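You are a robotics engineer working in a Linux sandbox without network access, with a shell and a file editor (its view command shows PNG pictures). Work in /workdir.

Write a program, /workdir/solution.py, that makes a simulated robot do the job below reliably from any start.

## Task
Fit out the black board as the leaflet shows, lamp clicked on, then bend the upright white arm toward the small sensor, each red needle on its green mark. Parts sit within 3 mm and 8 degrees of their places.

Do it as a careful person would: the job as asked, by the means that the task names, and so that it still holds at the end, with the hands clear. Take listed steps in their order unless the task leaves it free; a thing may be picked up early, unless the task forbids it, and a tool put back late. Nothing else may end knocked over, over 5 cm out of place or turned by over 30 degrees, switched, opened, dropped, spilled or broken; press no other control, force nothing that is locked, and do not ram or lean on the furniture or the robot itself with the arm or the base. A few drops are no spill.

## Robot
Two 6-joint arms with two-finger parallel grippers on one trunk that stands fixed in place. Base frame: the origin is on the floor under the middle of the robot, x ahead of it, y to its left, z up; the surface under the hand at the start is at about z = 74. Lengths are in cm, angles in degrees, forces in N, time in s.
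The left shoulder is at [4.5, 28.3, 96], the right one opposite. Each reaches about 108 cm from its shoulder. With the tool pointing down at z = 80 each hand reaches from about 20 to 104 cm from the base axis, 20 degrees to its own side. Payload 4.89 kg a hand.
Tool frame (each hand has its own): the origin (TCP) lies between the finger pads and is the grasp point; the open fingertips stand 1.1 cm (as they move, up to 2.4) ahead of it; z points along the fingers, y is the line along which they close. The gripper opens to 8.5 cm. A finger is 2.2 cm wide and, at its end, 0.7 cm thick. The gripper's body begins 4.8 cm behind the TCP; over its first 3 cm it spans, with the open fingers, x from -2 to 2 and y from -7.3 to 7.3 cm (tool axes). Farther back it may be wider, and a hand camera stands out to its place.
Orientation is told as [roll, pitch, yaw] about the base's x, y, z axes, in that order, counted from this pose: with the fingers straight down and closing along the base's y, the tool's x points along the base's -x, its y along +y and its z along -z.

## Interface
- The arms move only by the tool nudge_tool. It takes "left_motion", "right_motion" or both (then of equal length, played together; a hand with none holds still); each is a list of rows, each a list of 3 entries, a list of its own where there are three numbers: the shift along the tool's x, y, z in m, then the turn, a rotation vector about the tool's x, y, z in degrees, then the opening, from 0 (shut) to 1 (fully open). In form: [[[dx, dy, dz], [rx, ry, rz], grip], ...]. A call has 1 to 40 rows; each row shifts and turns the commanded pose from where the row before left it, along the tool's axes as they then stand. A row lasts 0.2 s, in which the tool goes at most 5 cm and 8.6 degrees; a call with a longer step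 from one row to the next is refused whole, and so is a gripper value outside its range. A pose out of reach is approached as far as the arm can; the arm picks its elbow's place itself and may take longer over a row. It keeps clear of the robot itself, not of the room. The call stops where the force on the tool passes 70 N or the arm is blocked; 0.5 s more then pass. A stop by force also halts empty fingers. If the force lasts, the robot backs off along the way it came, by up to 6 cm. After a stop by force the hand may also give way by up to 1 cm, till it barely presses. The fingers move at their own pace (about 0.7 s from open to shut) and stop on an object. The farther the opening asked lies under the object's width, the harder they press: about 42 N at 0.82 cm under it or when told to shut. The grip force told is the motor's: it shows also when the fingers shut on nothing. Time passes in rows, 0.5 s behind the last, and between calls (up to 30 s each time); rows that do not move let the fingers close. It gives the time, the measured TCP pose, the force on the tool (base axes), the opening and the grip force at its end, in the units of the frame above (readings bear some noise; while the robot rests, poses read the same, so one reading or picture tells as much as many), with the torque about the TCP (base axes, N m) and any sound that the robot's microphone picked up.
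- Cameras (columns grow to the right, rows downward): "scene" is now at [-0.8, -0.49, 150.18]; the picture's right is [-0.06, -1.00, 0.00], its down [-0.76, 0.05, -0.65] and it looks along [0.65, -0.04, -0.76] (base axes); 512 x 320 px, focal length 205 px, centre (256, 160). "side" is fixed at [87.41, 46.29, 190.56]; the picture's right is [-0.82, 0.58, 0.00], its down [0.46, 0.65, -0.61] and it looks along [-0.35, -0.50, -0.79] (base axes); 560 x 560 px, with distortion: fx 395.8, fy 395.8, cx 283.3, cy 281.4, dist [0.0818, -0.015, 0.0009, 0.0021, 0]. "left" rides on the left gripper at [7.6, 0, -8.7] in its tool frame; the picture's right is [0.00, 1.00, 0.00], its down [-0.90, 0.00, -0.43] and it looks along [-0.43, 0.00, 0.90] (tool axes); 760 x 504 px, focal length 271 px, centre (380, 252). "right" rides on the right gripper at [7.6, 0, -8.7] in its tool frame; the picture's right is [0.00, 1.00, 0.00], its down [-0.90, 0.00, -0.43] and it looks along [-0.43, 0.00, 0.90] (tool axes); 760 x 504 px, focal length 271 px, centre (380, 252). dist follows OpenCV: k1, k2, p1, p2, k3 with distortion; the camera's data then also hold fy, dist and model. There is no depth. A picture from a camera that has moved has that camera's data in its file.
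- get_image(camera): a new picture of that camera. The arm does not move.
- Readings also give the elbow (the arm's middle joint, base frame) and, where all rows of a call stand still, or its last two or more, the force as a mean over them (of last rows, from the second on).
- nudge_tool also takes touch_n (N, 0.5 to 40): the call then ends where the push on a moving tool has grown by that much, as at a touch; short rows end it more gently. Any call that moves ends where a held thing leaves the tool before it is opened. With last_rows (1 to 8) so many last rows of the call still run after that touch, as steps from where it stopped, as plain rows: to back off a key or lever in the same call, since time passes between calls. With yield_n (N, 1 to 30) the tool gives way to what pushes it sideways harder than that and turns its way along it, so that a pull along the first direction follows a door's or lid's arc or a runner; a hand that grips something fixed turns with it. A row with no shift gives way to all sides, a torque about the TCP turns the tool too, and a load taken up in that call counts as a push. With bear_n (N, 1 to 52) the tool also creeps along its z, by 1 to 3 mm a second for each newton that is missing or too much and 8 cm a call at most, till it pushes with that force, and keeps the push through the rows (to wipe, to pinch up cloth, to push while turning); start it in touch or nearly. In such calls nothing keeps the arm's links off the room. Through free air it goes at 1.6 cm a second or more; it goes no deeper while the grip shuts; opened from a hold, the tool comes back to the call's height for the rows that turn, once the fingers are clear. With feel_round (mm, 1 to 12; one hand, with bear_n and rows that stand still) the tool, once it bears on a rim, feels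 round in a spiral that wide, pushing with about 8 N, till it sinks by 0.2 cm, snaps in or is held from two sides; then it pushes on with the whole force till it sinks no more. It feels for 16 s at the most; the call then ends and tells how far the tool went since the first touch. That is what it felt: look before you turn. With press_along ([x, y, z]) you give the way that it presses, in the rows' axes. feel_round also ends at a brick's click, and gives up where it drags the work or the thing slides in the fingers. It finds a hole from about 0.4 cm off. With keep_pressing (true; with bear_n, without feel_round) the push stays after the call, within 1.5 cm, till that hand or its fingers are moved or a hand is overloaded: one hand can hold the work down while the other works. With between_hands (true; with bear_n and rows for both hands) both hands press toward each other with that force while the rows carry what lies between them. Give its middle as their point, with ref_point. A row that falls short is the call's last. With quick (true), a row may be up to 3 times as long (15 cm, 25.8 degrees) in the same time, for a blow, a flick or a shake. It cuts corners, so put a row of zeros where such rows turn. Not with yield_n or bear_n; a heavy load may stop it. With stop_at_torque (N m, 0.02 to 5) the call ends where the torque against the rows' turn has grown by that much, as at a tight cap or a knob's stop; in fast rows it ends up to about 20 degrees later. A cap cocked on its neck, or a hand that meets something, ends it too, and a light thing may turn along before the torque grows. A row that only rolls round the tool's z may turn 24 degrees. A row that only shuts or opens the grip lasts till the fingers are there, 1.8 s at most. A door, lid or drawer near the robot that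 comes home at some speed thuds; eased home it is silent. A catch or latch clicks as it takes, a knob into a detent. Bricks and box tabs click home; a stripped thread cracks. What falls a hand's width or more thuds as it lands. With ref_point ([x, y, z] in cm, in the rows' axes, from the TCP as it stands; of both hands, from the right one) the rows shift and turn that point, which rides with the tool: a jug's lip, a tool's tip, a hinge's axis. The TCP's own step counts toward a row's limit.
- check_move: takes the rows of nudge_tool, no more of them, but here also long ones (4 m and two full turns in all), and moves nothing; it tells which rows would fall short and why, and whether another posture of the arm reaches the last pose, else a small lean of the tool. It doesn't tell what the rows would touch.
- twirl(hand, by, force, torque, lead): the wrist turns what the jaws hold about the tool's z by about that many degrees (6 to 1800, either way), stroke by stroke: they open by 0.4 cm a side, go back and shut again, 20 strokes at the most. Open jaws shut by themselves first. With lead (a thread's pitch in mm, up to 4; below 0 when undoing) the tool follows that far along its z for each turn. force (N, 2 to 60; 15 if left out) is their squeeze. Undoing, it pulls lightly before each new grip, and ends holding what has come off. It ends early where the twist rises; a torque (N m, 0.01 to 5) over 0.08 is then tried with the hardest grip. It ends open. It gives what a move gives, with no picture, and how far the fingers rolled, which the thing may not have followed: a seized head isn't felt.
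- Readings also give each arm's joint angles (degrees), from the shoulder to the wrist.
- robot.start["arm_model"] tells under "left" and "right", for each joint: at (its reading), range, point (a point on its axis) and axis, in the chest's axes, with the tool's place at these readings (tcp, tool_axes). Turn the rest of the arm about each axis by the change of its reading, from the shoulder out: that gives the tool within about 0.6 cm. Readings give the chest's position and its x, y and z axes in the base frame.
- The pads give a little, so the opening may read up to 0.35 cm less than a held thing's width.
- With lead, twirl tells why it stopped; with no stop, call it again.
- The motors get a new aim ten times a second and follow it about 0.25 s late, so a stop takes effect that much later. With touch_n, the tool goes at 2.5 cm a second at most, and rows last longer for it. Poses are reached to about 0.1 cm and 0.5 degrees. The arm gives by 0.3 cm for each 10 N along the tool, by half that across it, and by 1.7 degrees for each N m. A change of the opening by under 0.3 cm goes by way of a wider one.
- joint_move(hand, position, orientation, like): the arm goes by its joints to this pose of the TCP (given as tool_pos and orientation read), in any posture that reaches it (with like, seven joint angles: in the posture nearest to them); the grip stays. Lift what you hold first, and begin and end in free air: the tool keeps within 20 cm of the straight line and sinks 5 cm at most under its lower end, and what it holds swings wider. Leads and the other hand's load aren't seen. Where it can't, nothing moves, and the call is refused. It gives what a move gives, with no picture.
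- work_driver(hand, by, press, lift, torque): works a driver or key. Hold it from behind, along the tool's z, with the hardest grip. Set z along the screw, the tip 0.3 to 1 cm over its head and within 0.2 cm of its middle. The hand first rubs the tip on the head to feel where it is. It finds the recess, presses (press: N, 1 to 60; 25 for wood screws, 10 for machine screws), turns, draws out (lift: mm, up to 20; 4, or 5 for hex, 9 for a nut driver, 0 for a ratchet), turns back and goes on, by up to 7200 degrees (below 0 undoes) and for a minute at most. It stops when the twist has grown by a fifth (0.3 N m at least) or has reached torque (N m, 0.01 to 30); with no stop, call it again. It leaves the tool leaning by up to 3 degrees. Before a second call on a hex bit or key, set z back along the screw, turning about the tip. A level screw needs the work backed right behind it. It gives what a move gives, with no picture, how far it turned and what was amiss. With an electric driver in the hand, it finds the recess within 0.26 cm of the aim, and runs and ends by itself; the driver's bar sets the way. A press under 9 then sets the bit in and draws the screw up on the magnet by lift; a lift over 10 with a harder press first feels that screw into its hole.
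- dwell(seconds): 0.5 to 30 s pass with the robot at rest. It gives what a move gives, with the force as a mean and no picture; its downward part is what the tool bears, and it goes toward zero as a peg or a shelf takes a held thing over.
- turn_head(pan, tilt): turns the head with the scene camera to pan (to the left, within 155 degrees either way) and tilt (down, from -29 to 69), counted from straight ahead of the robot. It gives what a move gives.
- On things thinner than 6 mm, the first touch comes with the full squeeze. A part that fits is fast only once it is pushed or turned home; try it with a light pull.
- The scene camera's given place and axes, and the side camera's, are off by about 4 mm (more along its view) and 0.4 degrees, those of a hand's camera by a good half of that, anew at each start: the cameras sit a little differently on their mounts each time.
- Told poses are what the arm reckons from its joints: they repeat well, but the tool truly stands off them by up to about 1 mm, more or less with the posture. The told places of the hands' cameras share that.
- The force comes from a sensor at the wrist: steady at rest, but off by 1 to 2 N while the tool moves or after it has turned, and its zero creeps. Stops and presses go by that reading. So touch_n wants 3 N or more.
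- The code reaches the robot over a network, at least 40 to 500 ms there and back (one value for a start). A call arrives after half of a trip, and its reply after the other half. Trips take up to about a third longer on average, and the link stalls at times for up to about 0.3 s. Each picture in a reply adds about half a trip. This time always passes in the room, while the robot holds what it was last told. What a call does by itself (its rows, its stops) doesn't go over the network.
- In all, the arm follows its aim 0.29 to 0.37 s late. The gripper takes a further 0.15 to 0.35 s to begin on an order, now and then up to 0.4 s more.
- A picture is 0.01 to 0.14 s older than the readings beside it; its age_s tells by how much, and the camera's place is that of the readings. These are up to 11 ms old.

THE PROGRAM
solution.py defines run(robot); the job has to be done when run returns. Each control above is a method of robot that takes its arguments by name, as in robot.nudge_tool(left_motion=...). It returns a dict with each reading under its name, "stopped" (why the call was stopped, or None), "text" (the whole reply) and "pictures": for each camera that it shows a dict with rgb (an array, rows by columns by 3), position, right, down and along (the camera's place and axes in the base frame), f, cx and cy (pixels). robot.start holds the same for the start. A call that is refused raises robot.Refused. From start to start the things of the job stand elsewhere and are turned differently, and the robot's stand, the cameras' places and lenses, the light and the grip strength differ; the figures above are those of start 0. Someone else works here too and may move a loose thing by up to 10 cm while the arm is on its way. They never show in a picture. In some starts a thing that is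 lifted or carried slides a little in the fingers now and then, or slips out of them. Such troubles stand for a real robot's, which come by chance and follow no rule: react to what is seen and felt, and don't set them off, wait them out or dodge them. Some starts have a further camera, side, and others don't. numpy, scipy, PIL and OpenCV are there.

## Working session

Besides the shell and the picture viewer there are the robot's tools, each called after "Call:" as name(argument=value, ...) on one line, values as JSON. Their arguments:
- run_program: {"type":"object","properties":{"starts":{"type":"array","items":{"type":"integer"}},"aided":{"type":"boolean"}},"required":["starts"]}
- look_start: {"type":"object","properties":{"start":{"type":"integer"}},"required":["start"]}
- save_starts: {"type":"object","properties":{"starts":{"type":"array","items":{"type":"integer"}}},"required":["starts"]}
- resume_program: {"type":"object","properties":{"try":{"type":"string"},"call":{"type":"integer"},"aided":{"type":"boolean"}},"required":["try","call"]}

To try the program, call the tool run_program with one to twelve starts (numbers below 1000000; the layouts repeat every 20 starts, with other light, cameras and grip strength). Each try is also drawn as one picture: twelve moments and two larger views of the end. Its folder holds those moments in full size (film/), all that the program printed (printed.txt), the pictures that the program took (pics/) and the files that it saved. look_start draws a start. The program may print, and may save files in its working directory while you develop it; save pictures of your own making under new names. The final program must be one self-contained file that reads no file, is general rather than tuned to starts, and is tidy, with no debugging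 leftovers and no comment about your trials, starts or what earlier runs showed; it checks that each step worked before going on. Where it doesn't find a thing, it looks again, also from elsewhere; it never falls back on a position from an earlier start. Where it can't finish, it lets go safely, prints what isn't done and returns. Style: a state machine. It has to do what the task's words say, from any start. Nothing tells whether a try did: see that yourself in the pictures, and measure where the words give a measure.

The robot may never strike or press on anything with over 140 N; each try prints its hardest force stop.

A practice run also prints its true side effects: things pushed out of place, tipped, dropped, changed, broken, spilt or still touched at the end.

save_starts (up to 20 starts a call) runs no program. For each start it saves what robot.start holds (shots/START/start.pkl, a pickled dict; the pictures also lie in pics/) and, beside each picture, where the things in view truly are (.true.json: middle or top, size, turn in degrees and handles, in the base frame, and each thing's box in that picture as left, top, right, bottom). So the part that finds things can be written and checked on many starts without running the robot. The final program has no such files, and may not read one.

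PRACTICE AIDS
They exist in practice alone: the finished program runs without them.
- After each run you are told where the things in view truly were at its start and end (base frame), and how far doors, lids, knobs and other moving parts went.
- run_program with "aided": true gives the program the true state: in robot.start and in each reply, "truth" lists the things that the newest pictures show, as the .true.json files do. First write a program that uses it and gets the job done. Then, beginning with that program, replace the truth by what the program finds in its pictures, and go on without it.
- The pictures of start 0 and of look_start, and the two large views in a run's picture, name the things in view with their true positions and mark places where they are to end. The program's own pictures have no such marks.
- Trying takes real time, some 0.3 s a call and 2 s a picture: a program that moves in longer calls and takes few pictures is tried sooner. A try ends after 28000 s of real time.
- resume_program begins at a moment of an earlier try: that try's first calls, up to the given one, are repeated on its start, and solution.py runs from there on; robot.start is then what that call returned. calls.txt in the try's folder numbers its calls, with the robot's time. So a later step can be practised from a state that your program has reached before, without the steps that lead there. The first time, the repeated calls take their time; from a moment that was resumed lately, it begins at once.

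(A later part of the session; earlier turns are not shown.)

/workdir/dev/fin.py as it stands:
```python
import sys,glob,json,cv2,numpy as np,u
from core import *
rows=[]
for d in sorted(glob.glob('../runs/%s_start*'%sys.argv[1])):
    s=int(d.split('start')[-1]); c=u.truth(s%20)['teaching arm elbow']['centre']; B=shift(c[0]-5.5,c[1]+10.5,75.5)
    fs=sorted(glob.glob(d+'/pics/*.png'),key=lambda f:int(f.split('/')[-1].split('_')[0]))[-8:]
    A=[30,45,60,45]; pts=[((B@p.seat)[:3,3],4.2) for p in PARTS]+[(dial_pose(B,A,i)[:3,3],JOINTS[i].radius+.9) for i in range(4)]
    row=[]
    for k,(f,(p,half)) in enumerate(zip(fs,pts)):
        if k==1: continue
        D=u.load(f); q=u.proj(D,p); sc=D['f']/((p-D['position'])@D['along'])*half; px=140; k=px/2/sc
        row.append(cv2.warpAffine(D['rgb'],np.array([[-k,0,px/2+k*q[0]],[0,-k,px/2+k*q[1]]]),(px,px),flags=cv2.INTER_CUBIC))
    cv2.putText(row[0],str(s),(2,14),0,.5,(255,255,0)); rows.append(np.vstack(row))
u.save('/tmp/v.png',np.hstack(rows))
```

Call:
run_program(starts=[130,131,132,133,134,135,136,137,138,139])

```text
start 130: the program ran to its end; ended at 413 s after 175 calls; force stops 0; side effects: none; picture: runs/022_start130/film.png
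truly, at the start (base frame, cm): battery pack middle [74.2, -19.3, 75.5], turned 4.0 degrees; sensor nest middle [67.6, 24.7, 75.2], turned 45.0 degrees; small target sensor middle [80.8, 34.9, 75.1], turned 144.0 degrees; warning lamp middle [60.3, -11.3, 76.1], turned 13.0 degrees; teaching arm wrist middle [79.0, -8.8, 108.7], turned to -0.0 degrees (shut -15.0, open 90.0); teaching arm elbow middle [79.0, -8.8, 100.2], turned to -0.0 degrees (shut -15.0, open 90.0); teaching arm shoulder middle [78.9, -8.8, 89.5], turned to 0.0 degrees (shut -15.0, open 60.0); teaching arm turret middle [78.8, -8.8, 82.2], turned to 0.0 degrees (shut -30.0, open 60.0); large setting master middle [58.1, 65.2, 75.8], turned -90.0 degrees
truly, at the end (base frame, cm): battery pack middle [66.7, -5.8, 77.0], turned -89.0 degrees; sensor nest middle [67.1, 11.8, 76.7], turned 91.0 degrees; small target sensor middle [67.2, 11.8, 78.4], turned 91.0 degrees; warning lamp middle [81.0, 15.5, 78.6], turned 2.0 degrees; large setting master middle [58.1, 65.2, 75.8], turned -90.0 degrees; vacuum manifold middle [61.5, -80.3, 74.6], turned -90.0 degrees; wrist adapter middle [61.5, -89.8, 77.5], turned -90.0 degrees
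truly, parts that move: teaching arm wrist turns from -15 (shut) to 90 (open) degrees: -0 at the start, -0 to 45.3 on the way, 45.3 at the end; teaching arm elbow turns from -15 (shut) to 90 (open) degrees: -0 at the start, -0 to 60.2 on the way, 60.2 at the end; teaching arm shoulder turns from -15 (shut) to 60 (open) degrees: 0 at the start, 0 to 45.2 on the way, 45.1 at the end; teaching arm turret turns from -30 (shut) to 60 (open) degrees: 0 at the start, 0 to 30.4 on the way, 30.3 at the end
The board is fitted out and each needle is on its mark.

start 131: the program ran to its end; ended at 398 s after 187 calls; force stops 0; side effects: none; picture: runs/022_start131/film.png
truly, at the start (base frame, cm): battery pack middle [47.3, -3.7, 75.5], turned -106.0 degrees; sensor nest middle [47.4, 33.9, 75.2], turned -143.0 degrees; small target sensor middle [72.5, 27.9, 75.1], turned 113.0 degrees; warning lamp middle [63.2, -17.6, 76.1], turned -151.0 degrees; teaching arm elbow middle [69.0, -3.8, 100.2], turned to -0.0 degrees (shut -15.0, open 90.0); teaching arm wrist middle [69.0, -3.8, 108.7], turned to -0.0 degrees (shut -15.0, open 90.0); teaching arm shoulder middle [68.9, -3.8, 89.5], turned to 0.0 degrees (shut -15.0, open 60.0); teaching arm turret middle [68.9, -3.8, 82.2], turned to 0.0 degrees (shut -30.0, open 60.0); leaflet middle [91.6, 37.9, 87.3], turned -83.0 degrees
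truly, at the end (base frame, cm): battery pack middle [56.7, -0.8, 77.0], turned -90.0 degrees; sensor nest middle [57.1, 16.8, 76.7], turned -89.0 degrees; small target sensor middle [57.2, 16.8, 78.4], turned 91.0 degrees; warning lamp middle [71.0, 20.5, 78.6], turned -161.0 degrees; large setting master middle [48.1, 70.2, 75.8], turned -90.0 degrees; vacuum manifold middle [51.5, -75.3, 74.6], turned -90.0 degrees; wrist adapter middle [51.5, -84.8, 77.5], turned -90.0 degrees; blue tray middle [73.3, 78.7, 75.4], turned -90.0 degrees
truly, parts that move: teaching arm elbow turns from -15 (shut) to 90 (open) degrees: -0 at the start, -0 to 59.7 on the way, 59.7 at the end; teaching arm wrist turns from -15 (shut) to 90 (open) degrees: -0 at the start, -0 to 44.8 on the way, 44.8 at the end; teaching arm shoulder turns from -15 (shut) to 60 (open) degrees: 0 at the start, -0.1 to 46.4 on the way, 46.4 at the end; teaching arm turret turns from -30 (shut) to 60 (open) degrees: 0 at the start, 0 to 29.5 on the way, 28.7 at the end
The board is fitted out and each needle is on its mark.

start 132: the program ran to its end; ended at 327 s after 175 calls; force stops 0; side effects: none; picture: runs/022_start132/film.png
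truly, at the start (base frame, cm): battery pack middle [70.6, -20.2, 75.5], turned 160.0 degrees; sensor nest middle [50.0, 28.0, 75.2], turned -97.0 degrees; small target sensor middle [65.8, 38.3, 75.1], turned 28.0 degrees; warning lamp middle [43.5, -3.4, 76.1], turned 86.0 degrees; teaching arm elbow middle [64.0, -3.8, 100.2], turned to -0.0 degrees (shut -15.0, open 90.0); teaching arm wrist middle [64.0, -3.8, 108.7], turned to -0.0 degrees (shut -15.0, open 90.0); teaching arm shoulder middle [63.9, -3.8, 89.5], turned to 0.0 degrees (shut -15.0, open 60.0); teaching arm turret middle [63.9, -3.8, 82.2], turned to 0.0 degrees (shut -30.0, open 60.0); leaflet middle [87.1, 27.6, 87.3], turned -106.0 degrees
truly, at the end (base frame, cm): battery pack middle [51.7, -0.8, 77.0], turned 90.0 degrees; sensor nest middle [52.1, 16.9, 76.7], turned -90.0 degrees; small target sensor middle [52.1, 16.9, 78.4], turned 90.0 degrees; warning lamp middle [66.0, 20.5, 78.6], turned 75.0 degrees; vacuum manifold middle [46.5, -75.3, 74.6], turned -90.0 degrees; wrist adapter middle [46.5, -84.8, 77.5], turned -90.0 degrees; blue tray middle [68.3, 78.7, 75.4], turned -90.0 degrees
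truly, parts that move: teaching arm elbow turns from -15 (shut) to 90 (open) degrees: -0 at the start, -0 to 58.9 on the way, 58.9 at the end; teaching arm wrist turns from -15 (shut) to 90 (open) degrees: -0 at the start, -0 to 46 on the way, 45.9 at the end; teaching arm shoulder turns from -15 (shut) to 60 (open) degrees: 0 at the start, -0.1 to 45.3 on the way, 45 at the end; teaching arm turret turns from -30 (shut) to 60 (open) degrees: 0 at the start, -0.1 to 29.9 on the way, 29.4 at the end
The board is fitted out and each needle is on its mark.

start 133: the program ran to its end; ended at 420 s after 217 calls; force stops 0; side effects: none; picture: runs/022_start133/film.png
truly, at the start (base frame, cm): battery pack middle [81.4, -1.2, 75.5], turned -5.0 degrees; sensor nest middle [45.7, 26.8, 75.2], turned -164.0 degrees; small target sensor middle [69.3, 43.9, 75.1], turned 29.0 degrees; warning lamp middle [48.6, -6.6, 76.1], turned -21.0 degrees; teaching arm elbow middle [69.0, 1.2, 100.2], turned to -0.0 degrees (shut -15.0, open 90.0); teaching arm wrist middle [69.0, 1.2, 108.7], turned to -0.0 degrees (shut -15.0, open 90.0); teaching arm shoulder middle [68.9, 1.2, 89.5], turned to 0.0 degrees (shut -15.0, open 60.0); teaching arm turret middle [68.9, 1.2, 82.2], turned to 0.0 degrees (shut -30.0, open 60.0)
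truly, at the end (base frame, cm): battery pack middle [56.7, 4.2, 77.0], turned 90.0 degrees; sensor nest middle [57.1, 21.8, 76.7], turned -90.0 degrees; small target sensor middle [57.2, 21.9, 78.4], turned 90.0 degrees; warning lamp middle [71.0, 25.5, 78.6], turned -31.0 degrees; vacuum manifold middle [51.5, -70.3, 74.6], turned -90.0 degrees; wrist adapter middle [51.5, -79.8, 77.5], turned -90.0 degrees; teaching arm wrist middle [59.6, 17.9, 87.6], turned to 43.9 degrees (shut -15.0, open 90.0)
truly, parts that move: teaching arm elbow turns from -15 (shut) to 90 (open) degrees: -0 at the start, -0 to 60.8 on the way, 60.8 at the end; teaching arm wrist turns from -15 (shut) to 90 (open) degrees: -0 at the start, -0 to 44.2 on the way, 43.9 at the end; teaching arm shoulder turns from -15 (shut) to 60 (open) degrees: 0 at the start, 0 to 45.9 on the way, 44.8 at the end; teaching arm turret turns from -30 (shut) to 60 (open) degrees: 0 at the start, -0.1 to 30.5 on the way, 29.4 at the end
GRASP: the battery has slipped
The board is fitted out and each needle is on its mark.

start 134: the program ran to its end; ended at 388 s after 189 calls; force stops 0; side effects: none; picture: runs/022_start134/film.png
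truly, at the start (base frame, cm): battery pack middle [54.6, -18.6, 75.5], turned -78.0 degrees; sensor nest middle [82.0, 29.1, 75.2], turned 107.0 degrees; small target sensor middle [52.6, 11.1, 75.1], turned 102.0 degrees; warning lamp middle [62.8, -28.7, 76.1], turned 34.0 degrees; teaching arm elbow middle [74.0, -8.8, 100.2], turned to -0.0 degrees (shut -15.0, open 90.0); teaching arm wrist middle [74.0, -8.8, 108.7], turned to -0.0 degrees (shut -15.0, open 90.0); teaching arm shoulder middle [73.9, -8.8, 89.5], turned to 0.0 degrees (shut -15.0, open 60.0); teaching arm turret middle [73.8, -8.8, 82.2], turned to 0.0 degrees (shut -30.0, open 60.0)
truly, at the end (base frame, cm): battery pack middle [61.7, -5.8, 77.0], turned -90.0 degrees; sensor nest middle [62.1, 11.8, 76.7], turned 90.0 degrees; small target sensor middle [62.1, 11.8, 78.4], turned 90.0 degrees; warning lamp middle [76.0, 15.5, 78.6], turned 24.0 degrees; large setting master middle [53.1, 65.2, 75.8], turned -90.0 degrees; vacuum manifold middle [56.5, -80.3, 74.6], turned -90.0 degrees; wrist adapter middle [56.5, -89.8, 77.5], turned -90.0 degrees; blue tray middle [78.3, 73.7, 75.4], turned -90.0 degrees
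truly, parts that move: teaching arm elbow turns from -15 (shut) to 90 (open) degrees: -0 at the start, -0 to 60.6 on the way, 60.6 at the end; teaching arm wrist turns from -15 (shut) to 90 (open) degrees: -0 at the start, -0 to 45.3 on the way, 45 at the end; teaching arm shoulder turns from -15 (shut) to 60 (open) degrees: 0 at the start, 0 to 45.8 on the way, 44.9 at the end; teaching arm turret turns from -30 (shut) to 60 (open) degrees: 0 at the start, 0 to 31.1 on the way, 30.5 at the end
The board is fitted out and each needle is on its mark.

start 135: the program ran to its end; ended at 315 s after 169 calls; force stops 0; side effects: none; picture: runs/022_start135/film.png
truly, at the start (base frame, cm): battery pack middle [66.8, -37.7, 75.5], turned -123.0 degrees; sensor nest middle [55.8, 11.7, 75.2], turned 146.0 degrees; small target sensor middle [69.7, 18.5, 75.1], turned 105.0 degrees; warning lamp middle [60.5, -6.1, 76.1], turned 110.0 degrees; teaching arm elbow middle [79.0, -13.8, 100.2], turned to -0.0 degrees (shut -15.0, open 90.0); teaching arm wrist middle [79.0, -13.8, 108.7], turned to -0.0 degrees (shut -15.0, open 90.0); teaching arm shoulder middle [78.9, -13.8, 89.5], turned to 0.0 degrees (shut -15.0, open 60.0); teaching arm turret middle [78.8, -13.8, 82.2], turned to 0.0 degrees (shut -30.0, open 60.0)
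truly, at the end (base frame, cm): battery pack middle [66.7, -10.8, 77.0], turned -90.0 degrees; sensor nest middle [67.1, 6.8, 76.7], turned -90.0 degrees; small target sensor middle [67.2, 6.8, 78.4], turned 90.0 degrees; warning lamp middle [81.0, 10.5, 78.6], turned 100.0 degrees; large setting master middle [58.1, 60.2, 75.8], turned -90.0 degrees; vacuum manifold middle [61.5, -85.3, 74.6], turned -90.0 degrees
truly, parts that move: teaching arm elbow turns from -15 (shut) to 90 (open) degrees: -0 at the start, -0 to 60.3 on the way, 60.3 at the end; teaching arm wrist turns from -15 (shut) to 90 (open) degrees: -0 at the start, -0 to 45.5 on the way, 45.5 at the end; teaching arm shoulder turns from -15 (shut) to 60 (open) degrees: 0 at the start, -0.1 to 46 on the way, 45.8 at the end; teaching arm turret turns from -30 (shut) to 60 (open) degrees: 0 at the start, 0 to 30.3 on the way, 29.8 at the end
The board is fitted out and each needle is on its mark.

start 136: the program ran to its end; ended at 402 s after 199 calls; force stops 0; side effects: none; picture: runs/022_start136/film.png
truly, at the start (base frame, cm): battery pack middle [66.9, -17.5, 75.5], turned -88.0 degrees; sensor nest middle [55.6, 44.5, 75.2], turned -158.0 degrees; small target sensor middle [41.9, 27.4, 75.1], turned 116.0 degrees; warning lamp middle [44.4, -17.7, 76.1], turned -102.0 degrees; teaching arm elbow middle [64.0, 1.2, 100.2], turned to -0.0 degrees (shut -15.0, open 90.0); teaching arm wrist middle [64.0, 1.2, 108.7], turned to -0.0 degrees (shut -15.0, open 90.0); teaching arm shoulder middle [63.9, 1.2, 89.5], turned to 0.0 degrees (shut -15.0, open 60.0); teaching arm turret middle [63.9, 1.2, 82.2], turned to 0.0 degrees (shut -30.0, open 60.0); leaflet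 middle [83.2, 22.2, 87.3], turned -95.0 degrees
truly, at the end (base frame, cm): battery pack middle [51.7, 4.2, 77.0], turned -90.0 degrees; sensor nest middle [52.1, 21.8, 76.7], turned -90.0 degrees; small target sensor middle [52.1, 21.8, 78.4], turned 90.0 degrees; warning lamp middle [66.0, 25.5, 78.6], turned -111.0 degrees; vacuum manifold middle [46.5, -70.3, 74.6], turned -90.0 degrees; large setting master middle [43.1, 75.2, 75.8], turned -90.0 degrees; wrist adapter middle [46.5, -79.8, 77.5], turned -90.0 degrees; blue tray middle [68.3, 83.7, 75.4], turned -90.0 degrees; teaching arm wrist middle [54.6, 18.0, 87.8], turned to 45.7 degrees (shut -15.0, open 90.0)
truly, parts that move: teaching arm elbow turns from -15 (shut) to 90 (open) degrees: -0 at the start, -0 to 59.2 on the way, 59.2 at the end; teaching arm wrist turns from -15 (shut) to 90 (open) degrees: -0 at the start, -0 to 45.7 on the way, 45.7 at the end; teaching arm shoulder turns from -15 (shut) to 60 (open) degrees: 0 at the start, 0 to 45.5 on the way, 45 at the end; teaching arm turret turns from -30 (shut) to 60 (open) degrees: 0 at the start, 0 to 30.2 on the way, 29.4 at the end
CARRY: the left hand fell short: stopped in row 5 (left hand): the held thing left the tool; the commanded pose is now the measured one
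CARRY: the left hand fell short: stopped in row 3 (left hand): the held thing left the tool; the commanded pose is now the measured one
The board is fitted out and each needle is on its mark.

start 137: the program ran to its end; ended at 426 s after 196 calls; force stops 0; side effects: none; picture: runs/022_start137/film.png
truly, at the start (base frame, cm): battery pack middle [43.4, -18.5, 75.5], turned -133.0 degrees; sensor nest middle [53.2, 43.1, 75.2], turned 110.0 degrees; small target sensor middle [68.5, 39.8, 75.1], turned -125.0 degrees; warning lamp middle [61.9, -16.4, 76.1], turned -120.0 degrees; teaching arm elbow middle [64.0, -3.8, 100.2], turned to -0.0 degrees (shut -15.0, open 90.0); teaching arm wrist middle [64.0, -3.8, 108.7], turned to -0.0 degrees (shut -15.0, open 90.0); teaching arm shoulder middle [63.9, -3.8, 89.5], turned to 0.0 degrees (shut -15.0, open 60.0); teaching arm turret middle [63.9, -3.8, 82.2], turned to 0.0 degrees (shut -30.0, open 60.0); leaflet middle [86.0, 31.3, 87.3], turned -98.0 degrees
truly, at the end (base frame, cm): battery pack middle [51.7, -0.8, 77.0], turned -90.0 degrees; sensor nest middle [52.1, 16.9, 76.7], turned 90.0 degrees; small target sensor middle [52.1, 16.9, 78.4], turned -90.0 degrees; warning lamp middle [66.0, 20.5, 78.6], turned -131.0 degrees; large setting master middle [43.1, 70.2, 75.8], turned -90.0 degrees; vacuum manifold middle [46.5, -75.3, 74.6], turned -90.0 degrees; wrist adapter middle [46.5, -84.8, 77.5], turned -90.0 degrees; blue tray middle [68.3, 78.7, 75.4], turned -90.0 degrees
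truly, parts that move: teaching arm elbow turns from -15 (shut) to 90 (open) degrees: -0 at the start, -0 to 60 on the way, 60 at the end; teaching arm wrist turns from -15 (shut) to 90 (open) degrees: -0 at the start, -0 to 45.2 on the way, 45.1 at the end; teaching arm shoulder turns from -15 (shut) to 60 (open) degrees: 0 at the start, 0 to 45.3 on the way, 44.7 at the end; teaching arm turret turns from -30 (shut) to 60 (open) degrees: 0 at the start, 0 to 30.3 on the way, 29.5 at the end
The board is fitted out and each needle is on its mark.

start 138: the program ran to its end; ended at 409 s after 172 calls; force stops 0; side effects: none; picture: runs/022_start138/film.png
truly, at the start (base frame, cm): battery pack middle [57.1, 1.7, 75.5], turned -51.0 degrees; sensor nest middle [58.2, 16.4, 75.2], turned -33.0 degrees; small target sensor middle [78.6, 21.4, 75.1], turned -1.0 degrees; warning lamp middle [61.3, -27.5, 76.1], turned 123.0 degrees; teaching arm wrist middle [79.0, -13.8, 108.7], turned to -0.0 degrees (shut -15.0, open 90.0); teaching arm elbow middle [79.0, -13.8, 100.2], turned to -0.0 degrees (shut -15.0, open 90.0); teaching arm shoulder middle [78.9, -13.8, 89.5], turned to 0.0 degrees (shut -15.0, open 60.0); teaching arm turret middle [78.8, -13.8, 82.2], turned to 0.0 degrees (shut -30.0, open 60.0)
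truly, at the end (base frame, cm): battery pack middle [66.7, -10.8, 77.0], turned -90.0 degrees; sensor nest middle [67.1, 6.9, 76.7], turned -90.0 degrees; small target sensor middle [67.1, 6.9, 78.4], turned 90.0 degrees; warning lamp middle [81.0, 10.5, 78.6], turned 114.0 degrees; large setting master middle [58.1, 60.2, 75.8], turned -90.0 degrees; vacuum manifold middle [61.5, -85.3, 74.6], turned -90.0 degrees
truly, parts that move: teaching arm wrist turns from -15 (shut) to 90 (open) degrees: -0 at the start, -0 to 45.6 on the way, 45.5 at the end; teaching arm elbow turns from -15 (shut) to 90 (open) degrees: -0 at the start, -0 to 59.2 on the way, 59.2 at the end; teaching arm shoulder turns from -15 (shut) to 60 (open) degrees: 0 at the start, 0 to 45.5 on the way, 45.3 at the end; teaching arm turret turns from -30 (shut) to 60 (open) degrees: 0 at the start, -0.1 to 30.1 on the way, 29.9 at the end
The board is fitted out and each needle is on its mark.

start 139: the program ran to its end; ended at 365 s after 180 calls; force stops 0; side effects: none; picture: runs/022_start139/film.png
truly, at the start (base frame, cm): battery pack middle [44.5, -27.6, 75.5], turned 155.0 degrees; sensor nest middle [43.3, 10.5, 75.2], turned 48.0 degrees; small target sensor middle [44.2, -3.5, 75.1], turned -151.0 degrees; warning lamp middle [69.4, -26.3, 76.1], turned 104.0 degrees; teaching arm wrist middle [64.0, -13.7, 108.7], turned to -0.0 degrees (shut -15.0, open 90.0); teaching arm elbow middle [64.0, -13.7, 100.2], turned to -0.0 degrees (shut -15.0, open 90.0); teaching arm shoulder middle [63.9, -13.7, 89.5], turned to 0.0 degrees (shut -15.0, open 60.0); teaching arm turret middle [63.9, -13.7, 82.2], turned to 0.0 degrees (shut -30.0, open 60.0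); leaflet middle [81.4, 31.3, 87.3], turned -72.0 degrees
truly, at the end (base frame, cm): battery pack middle [51.7, -10.7, 77.0], turned 90.0 degrees; sensor nest middle [52.1, 6.9, 76.7], turned 90.0 degrees; small target sensor middle [52.2, 6.9, 78.4], turned -90.0 degrees; warning lamp middle [66.0, 10.5, 78.6], turned 94.0 degrees; large setting master middle [43.1, 60.2, 75.8], turned -90.0 degrees; blue tray middle [68.3, 68.8, 75.4], turned -90.0 degrees; vacuum manifold middle [46.5, -85.3, 74.6], turned -90.0 degrees
truly, parts that move: teaching arm wrist turns from -15 (shut) to 90 (open) degrees: -0 at the start, -0 to 45.9 on the way, 45.8 at the end; teaching arm elbow turns from -15 (shut) to 90 (open) degrees: -0 at the start, -0 to 59.9 on the way, 59.8 at the end; teaching arm shoulder turns from -15 (shut) to 60 (open) degrees: 0 at the start, 0 to 46.4 on the way, 46.4 at the end; teaching arm turret turns from -30 (shut) to 60 (open) degrees: 0 at the start, 0 to 30.4 on the way, 29.5 at the end
The board is fitted out and each needle is on its mark.
```

```bash
cd /workdir/dev; python3 fin.py 021; cp /tmp/v.png /tmp/v1.png; python3 fin.py 022; python3 - <<'E'
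import cv2,numpy as np
a=[cv2.imread(f) for f in ('/tmp/v1.png','/tmp/v.png')]
a=[np.vstack([x[:560],x[700:]]) for x in a]
cv2.imwrite('/tmp/both.png',cv2.resize(np.vstack(a),None,fx=.72,fy=.72,interpolation=cv2.INTER_AREA))
E
md5sum ../solution.py ../runs/021_start120/solution.py ../runs/022_start139/solution.py
```

```text
9bff0b10942f67271888d2263b39aae7  ../solution.py
9bff0b10942f67271888d2263b39aae7  ../runs/021_start120/solution.py
9bff0b10942f67271888d2263b39aae7  ../runs/022_start139/solution.py
```

View /tmp/both.png

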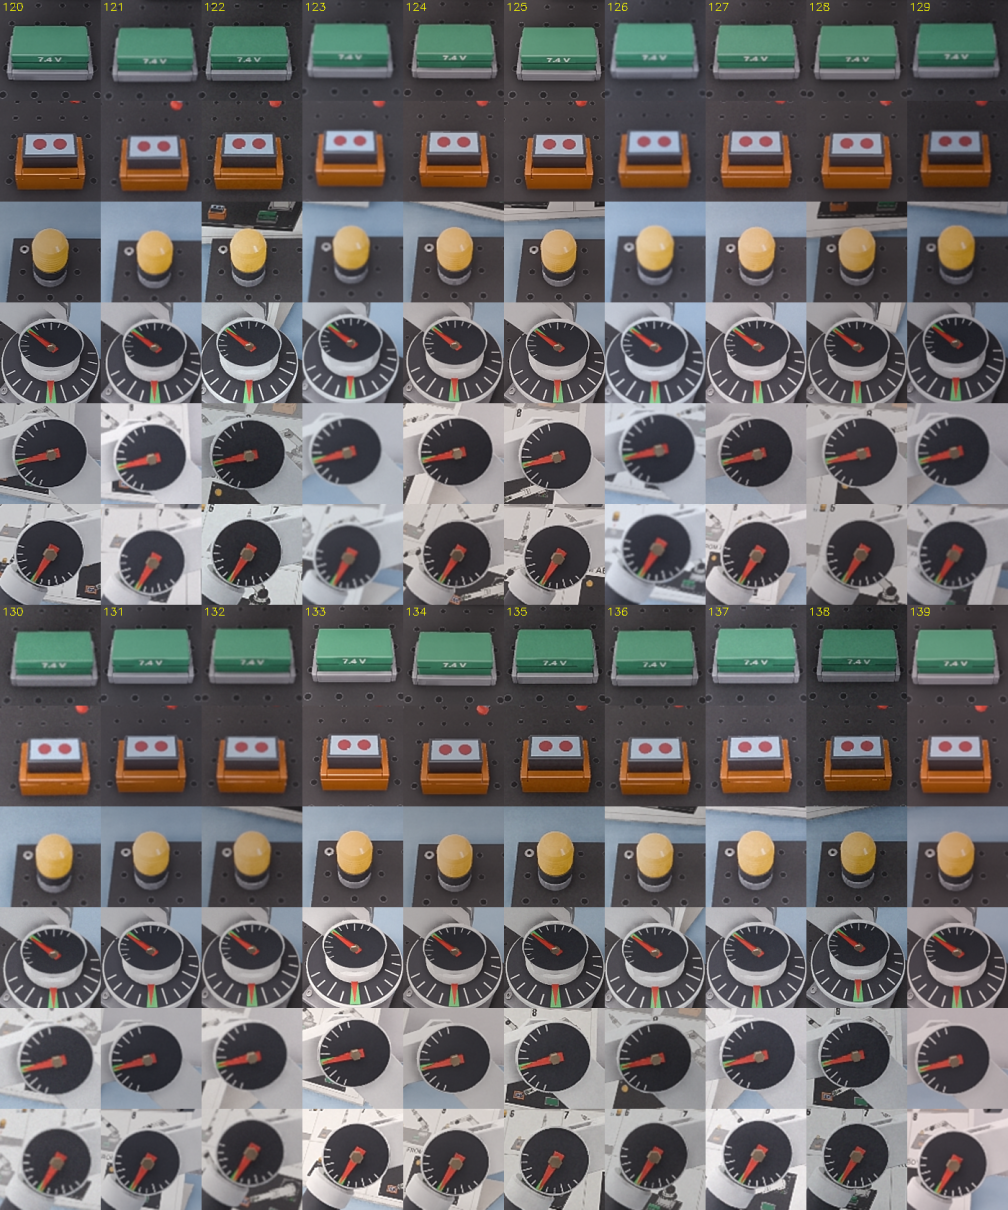

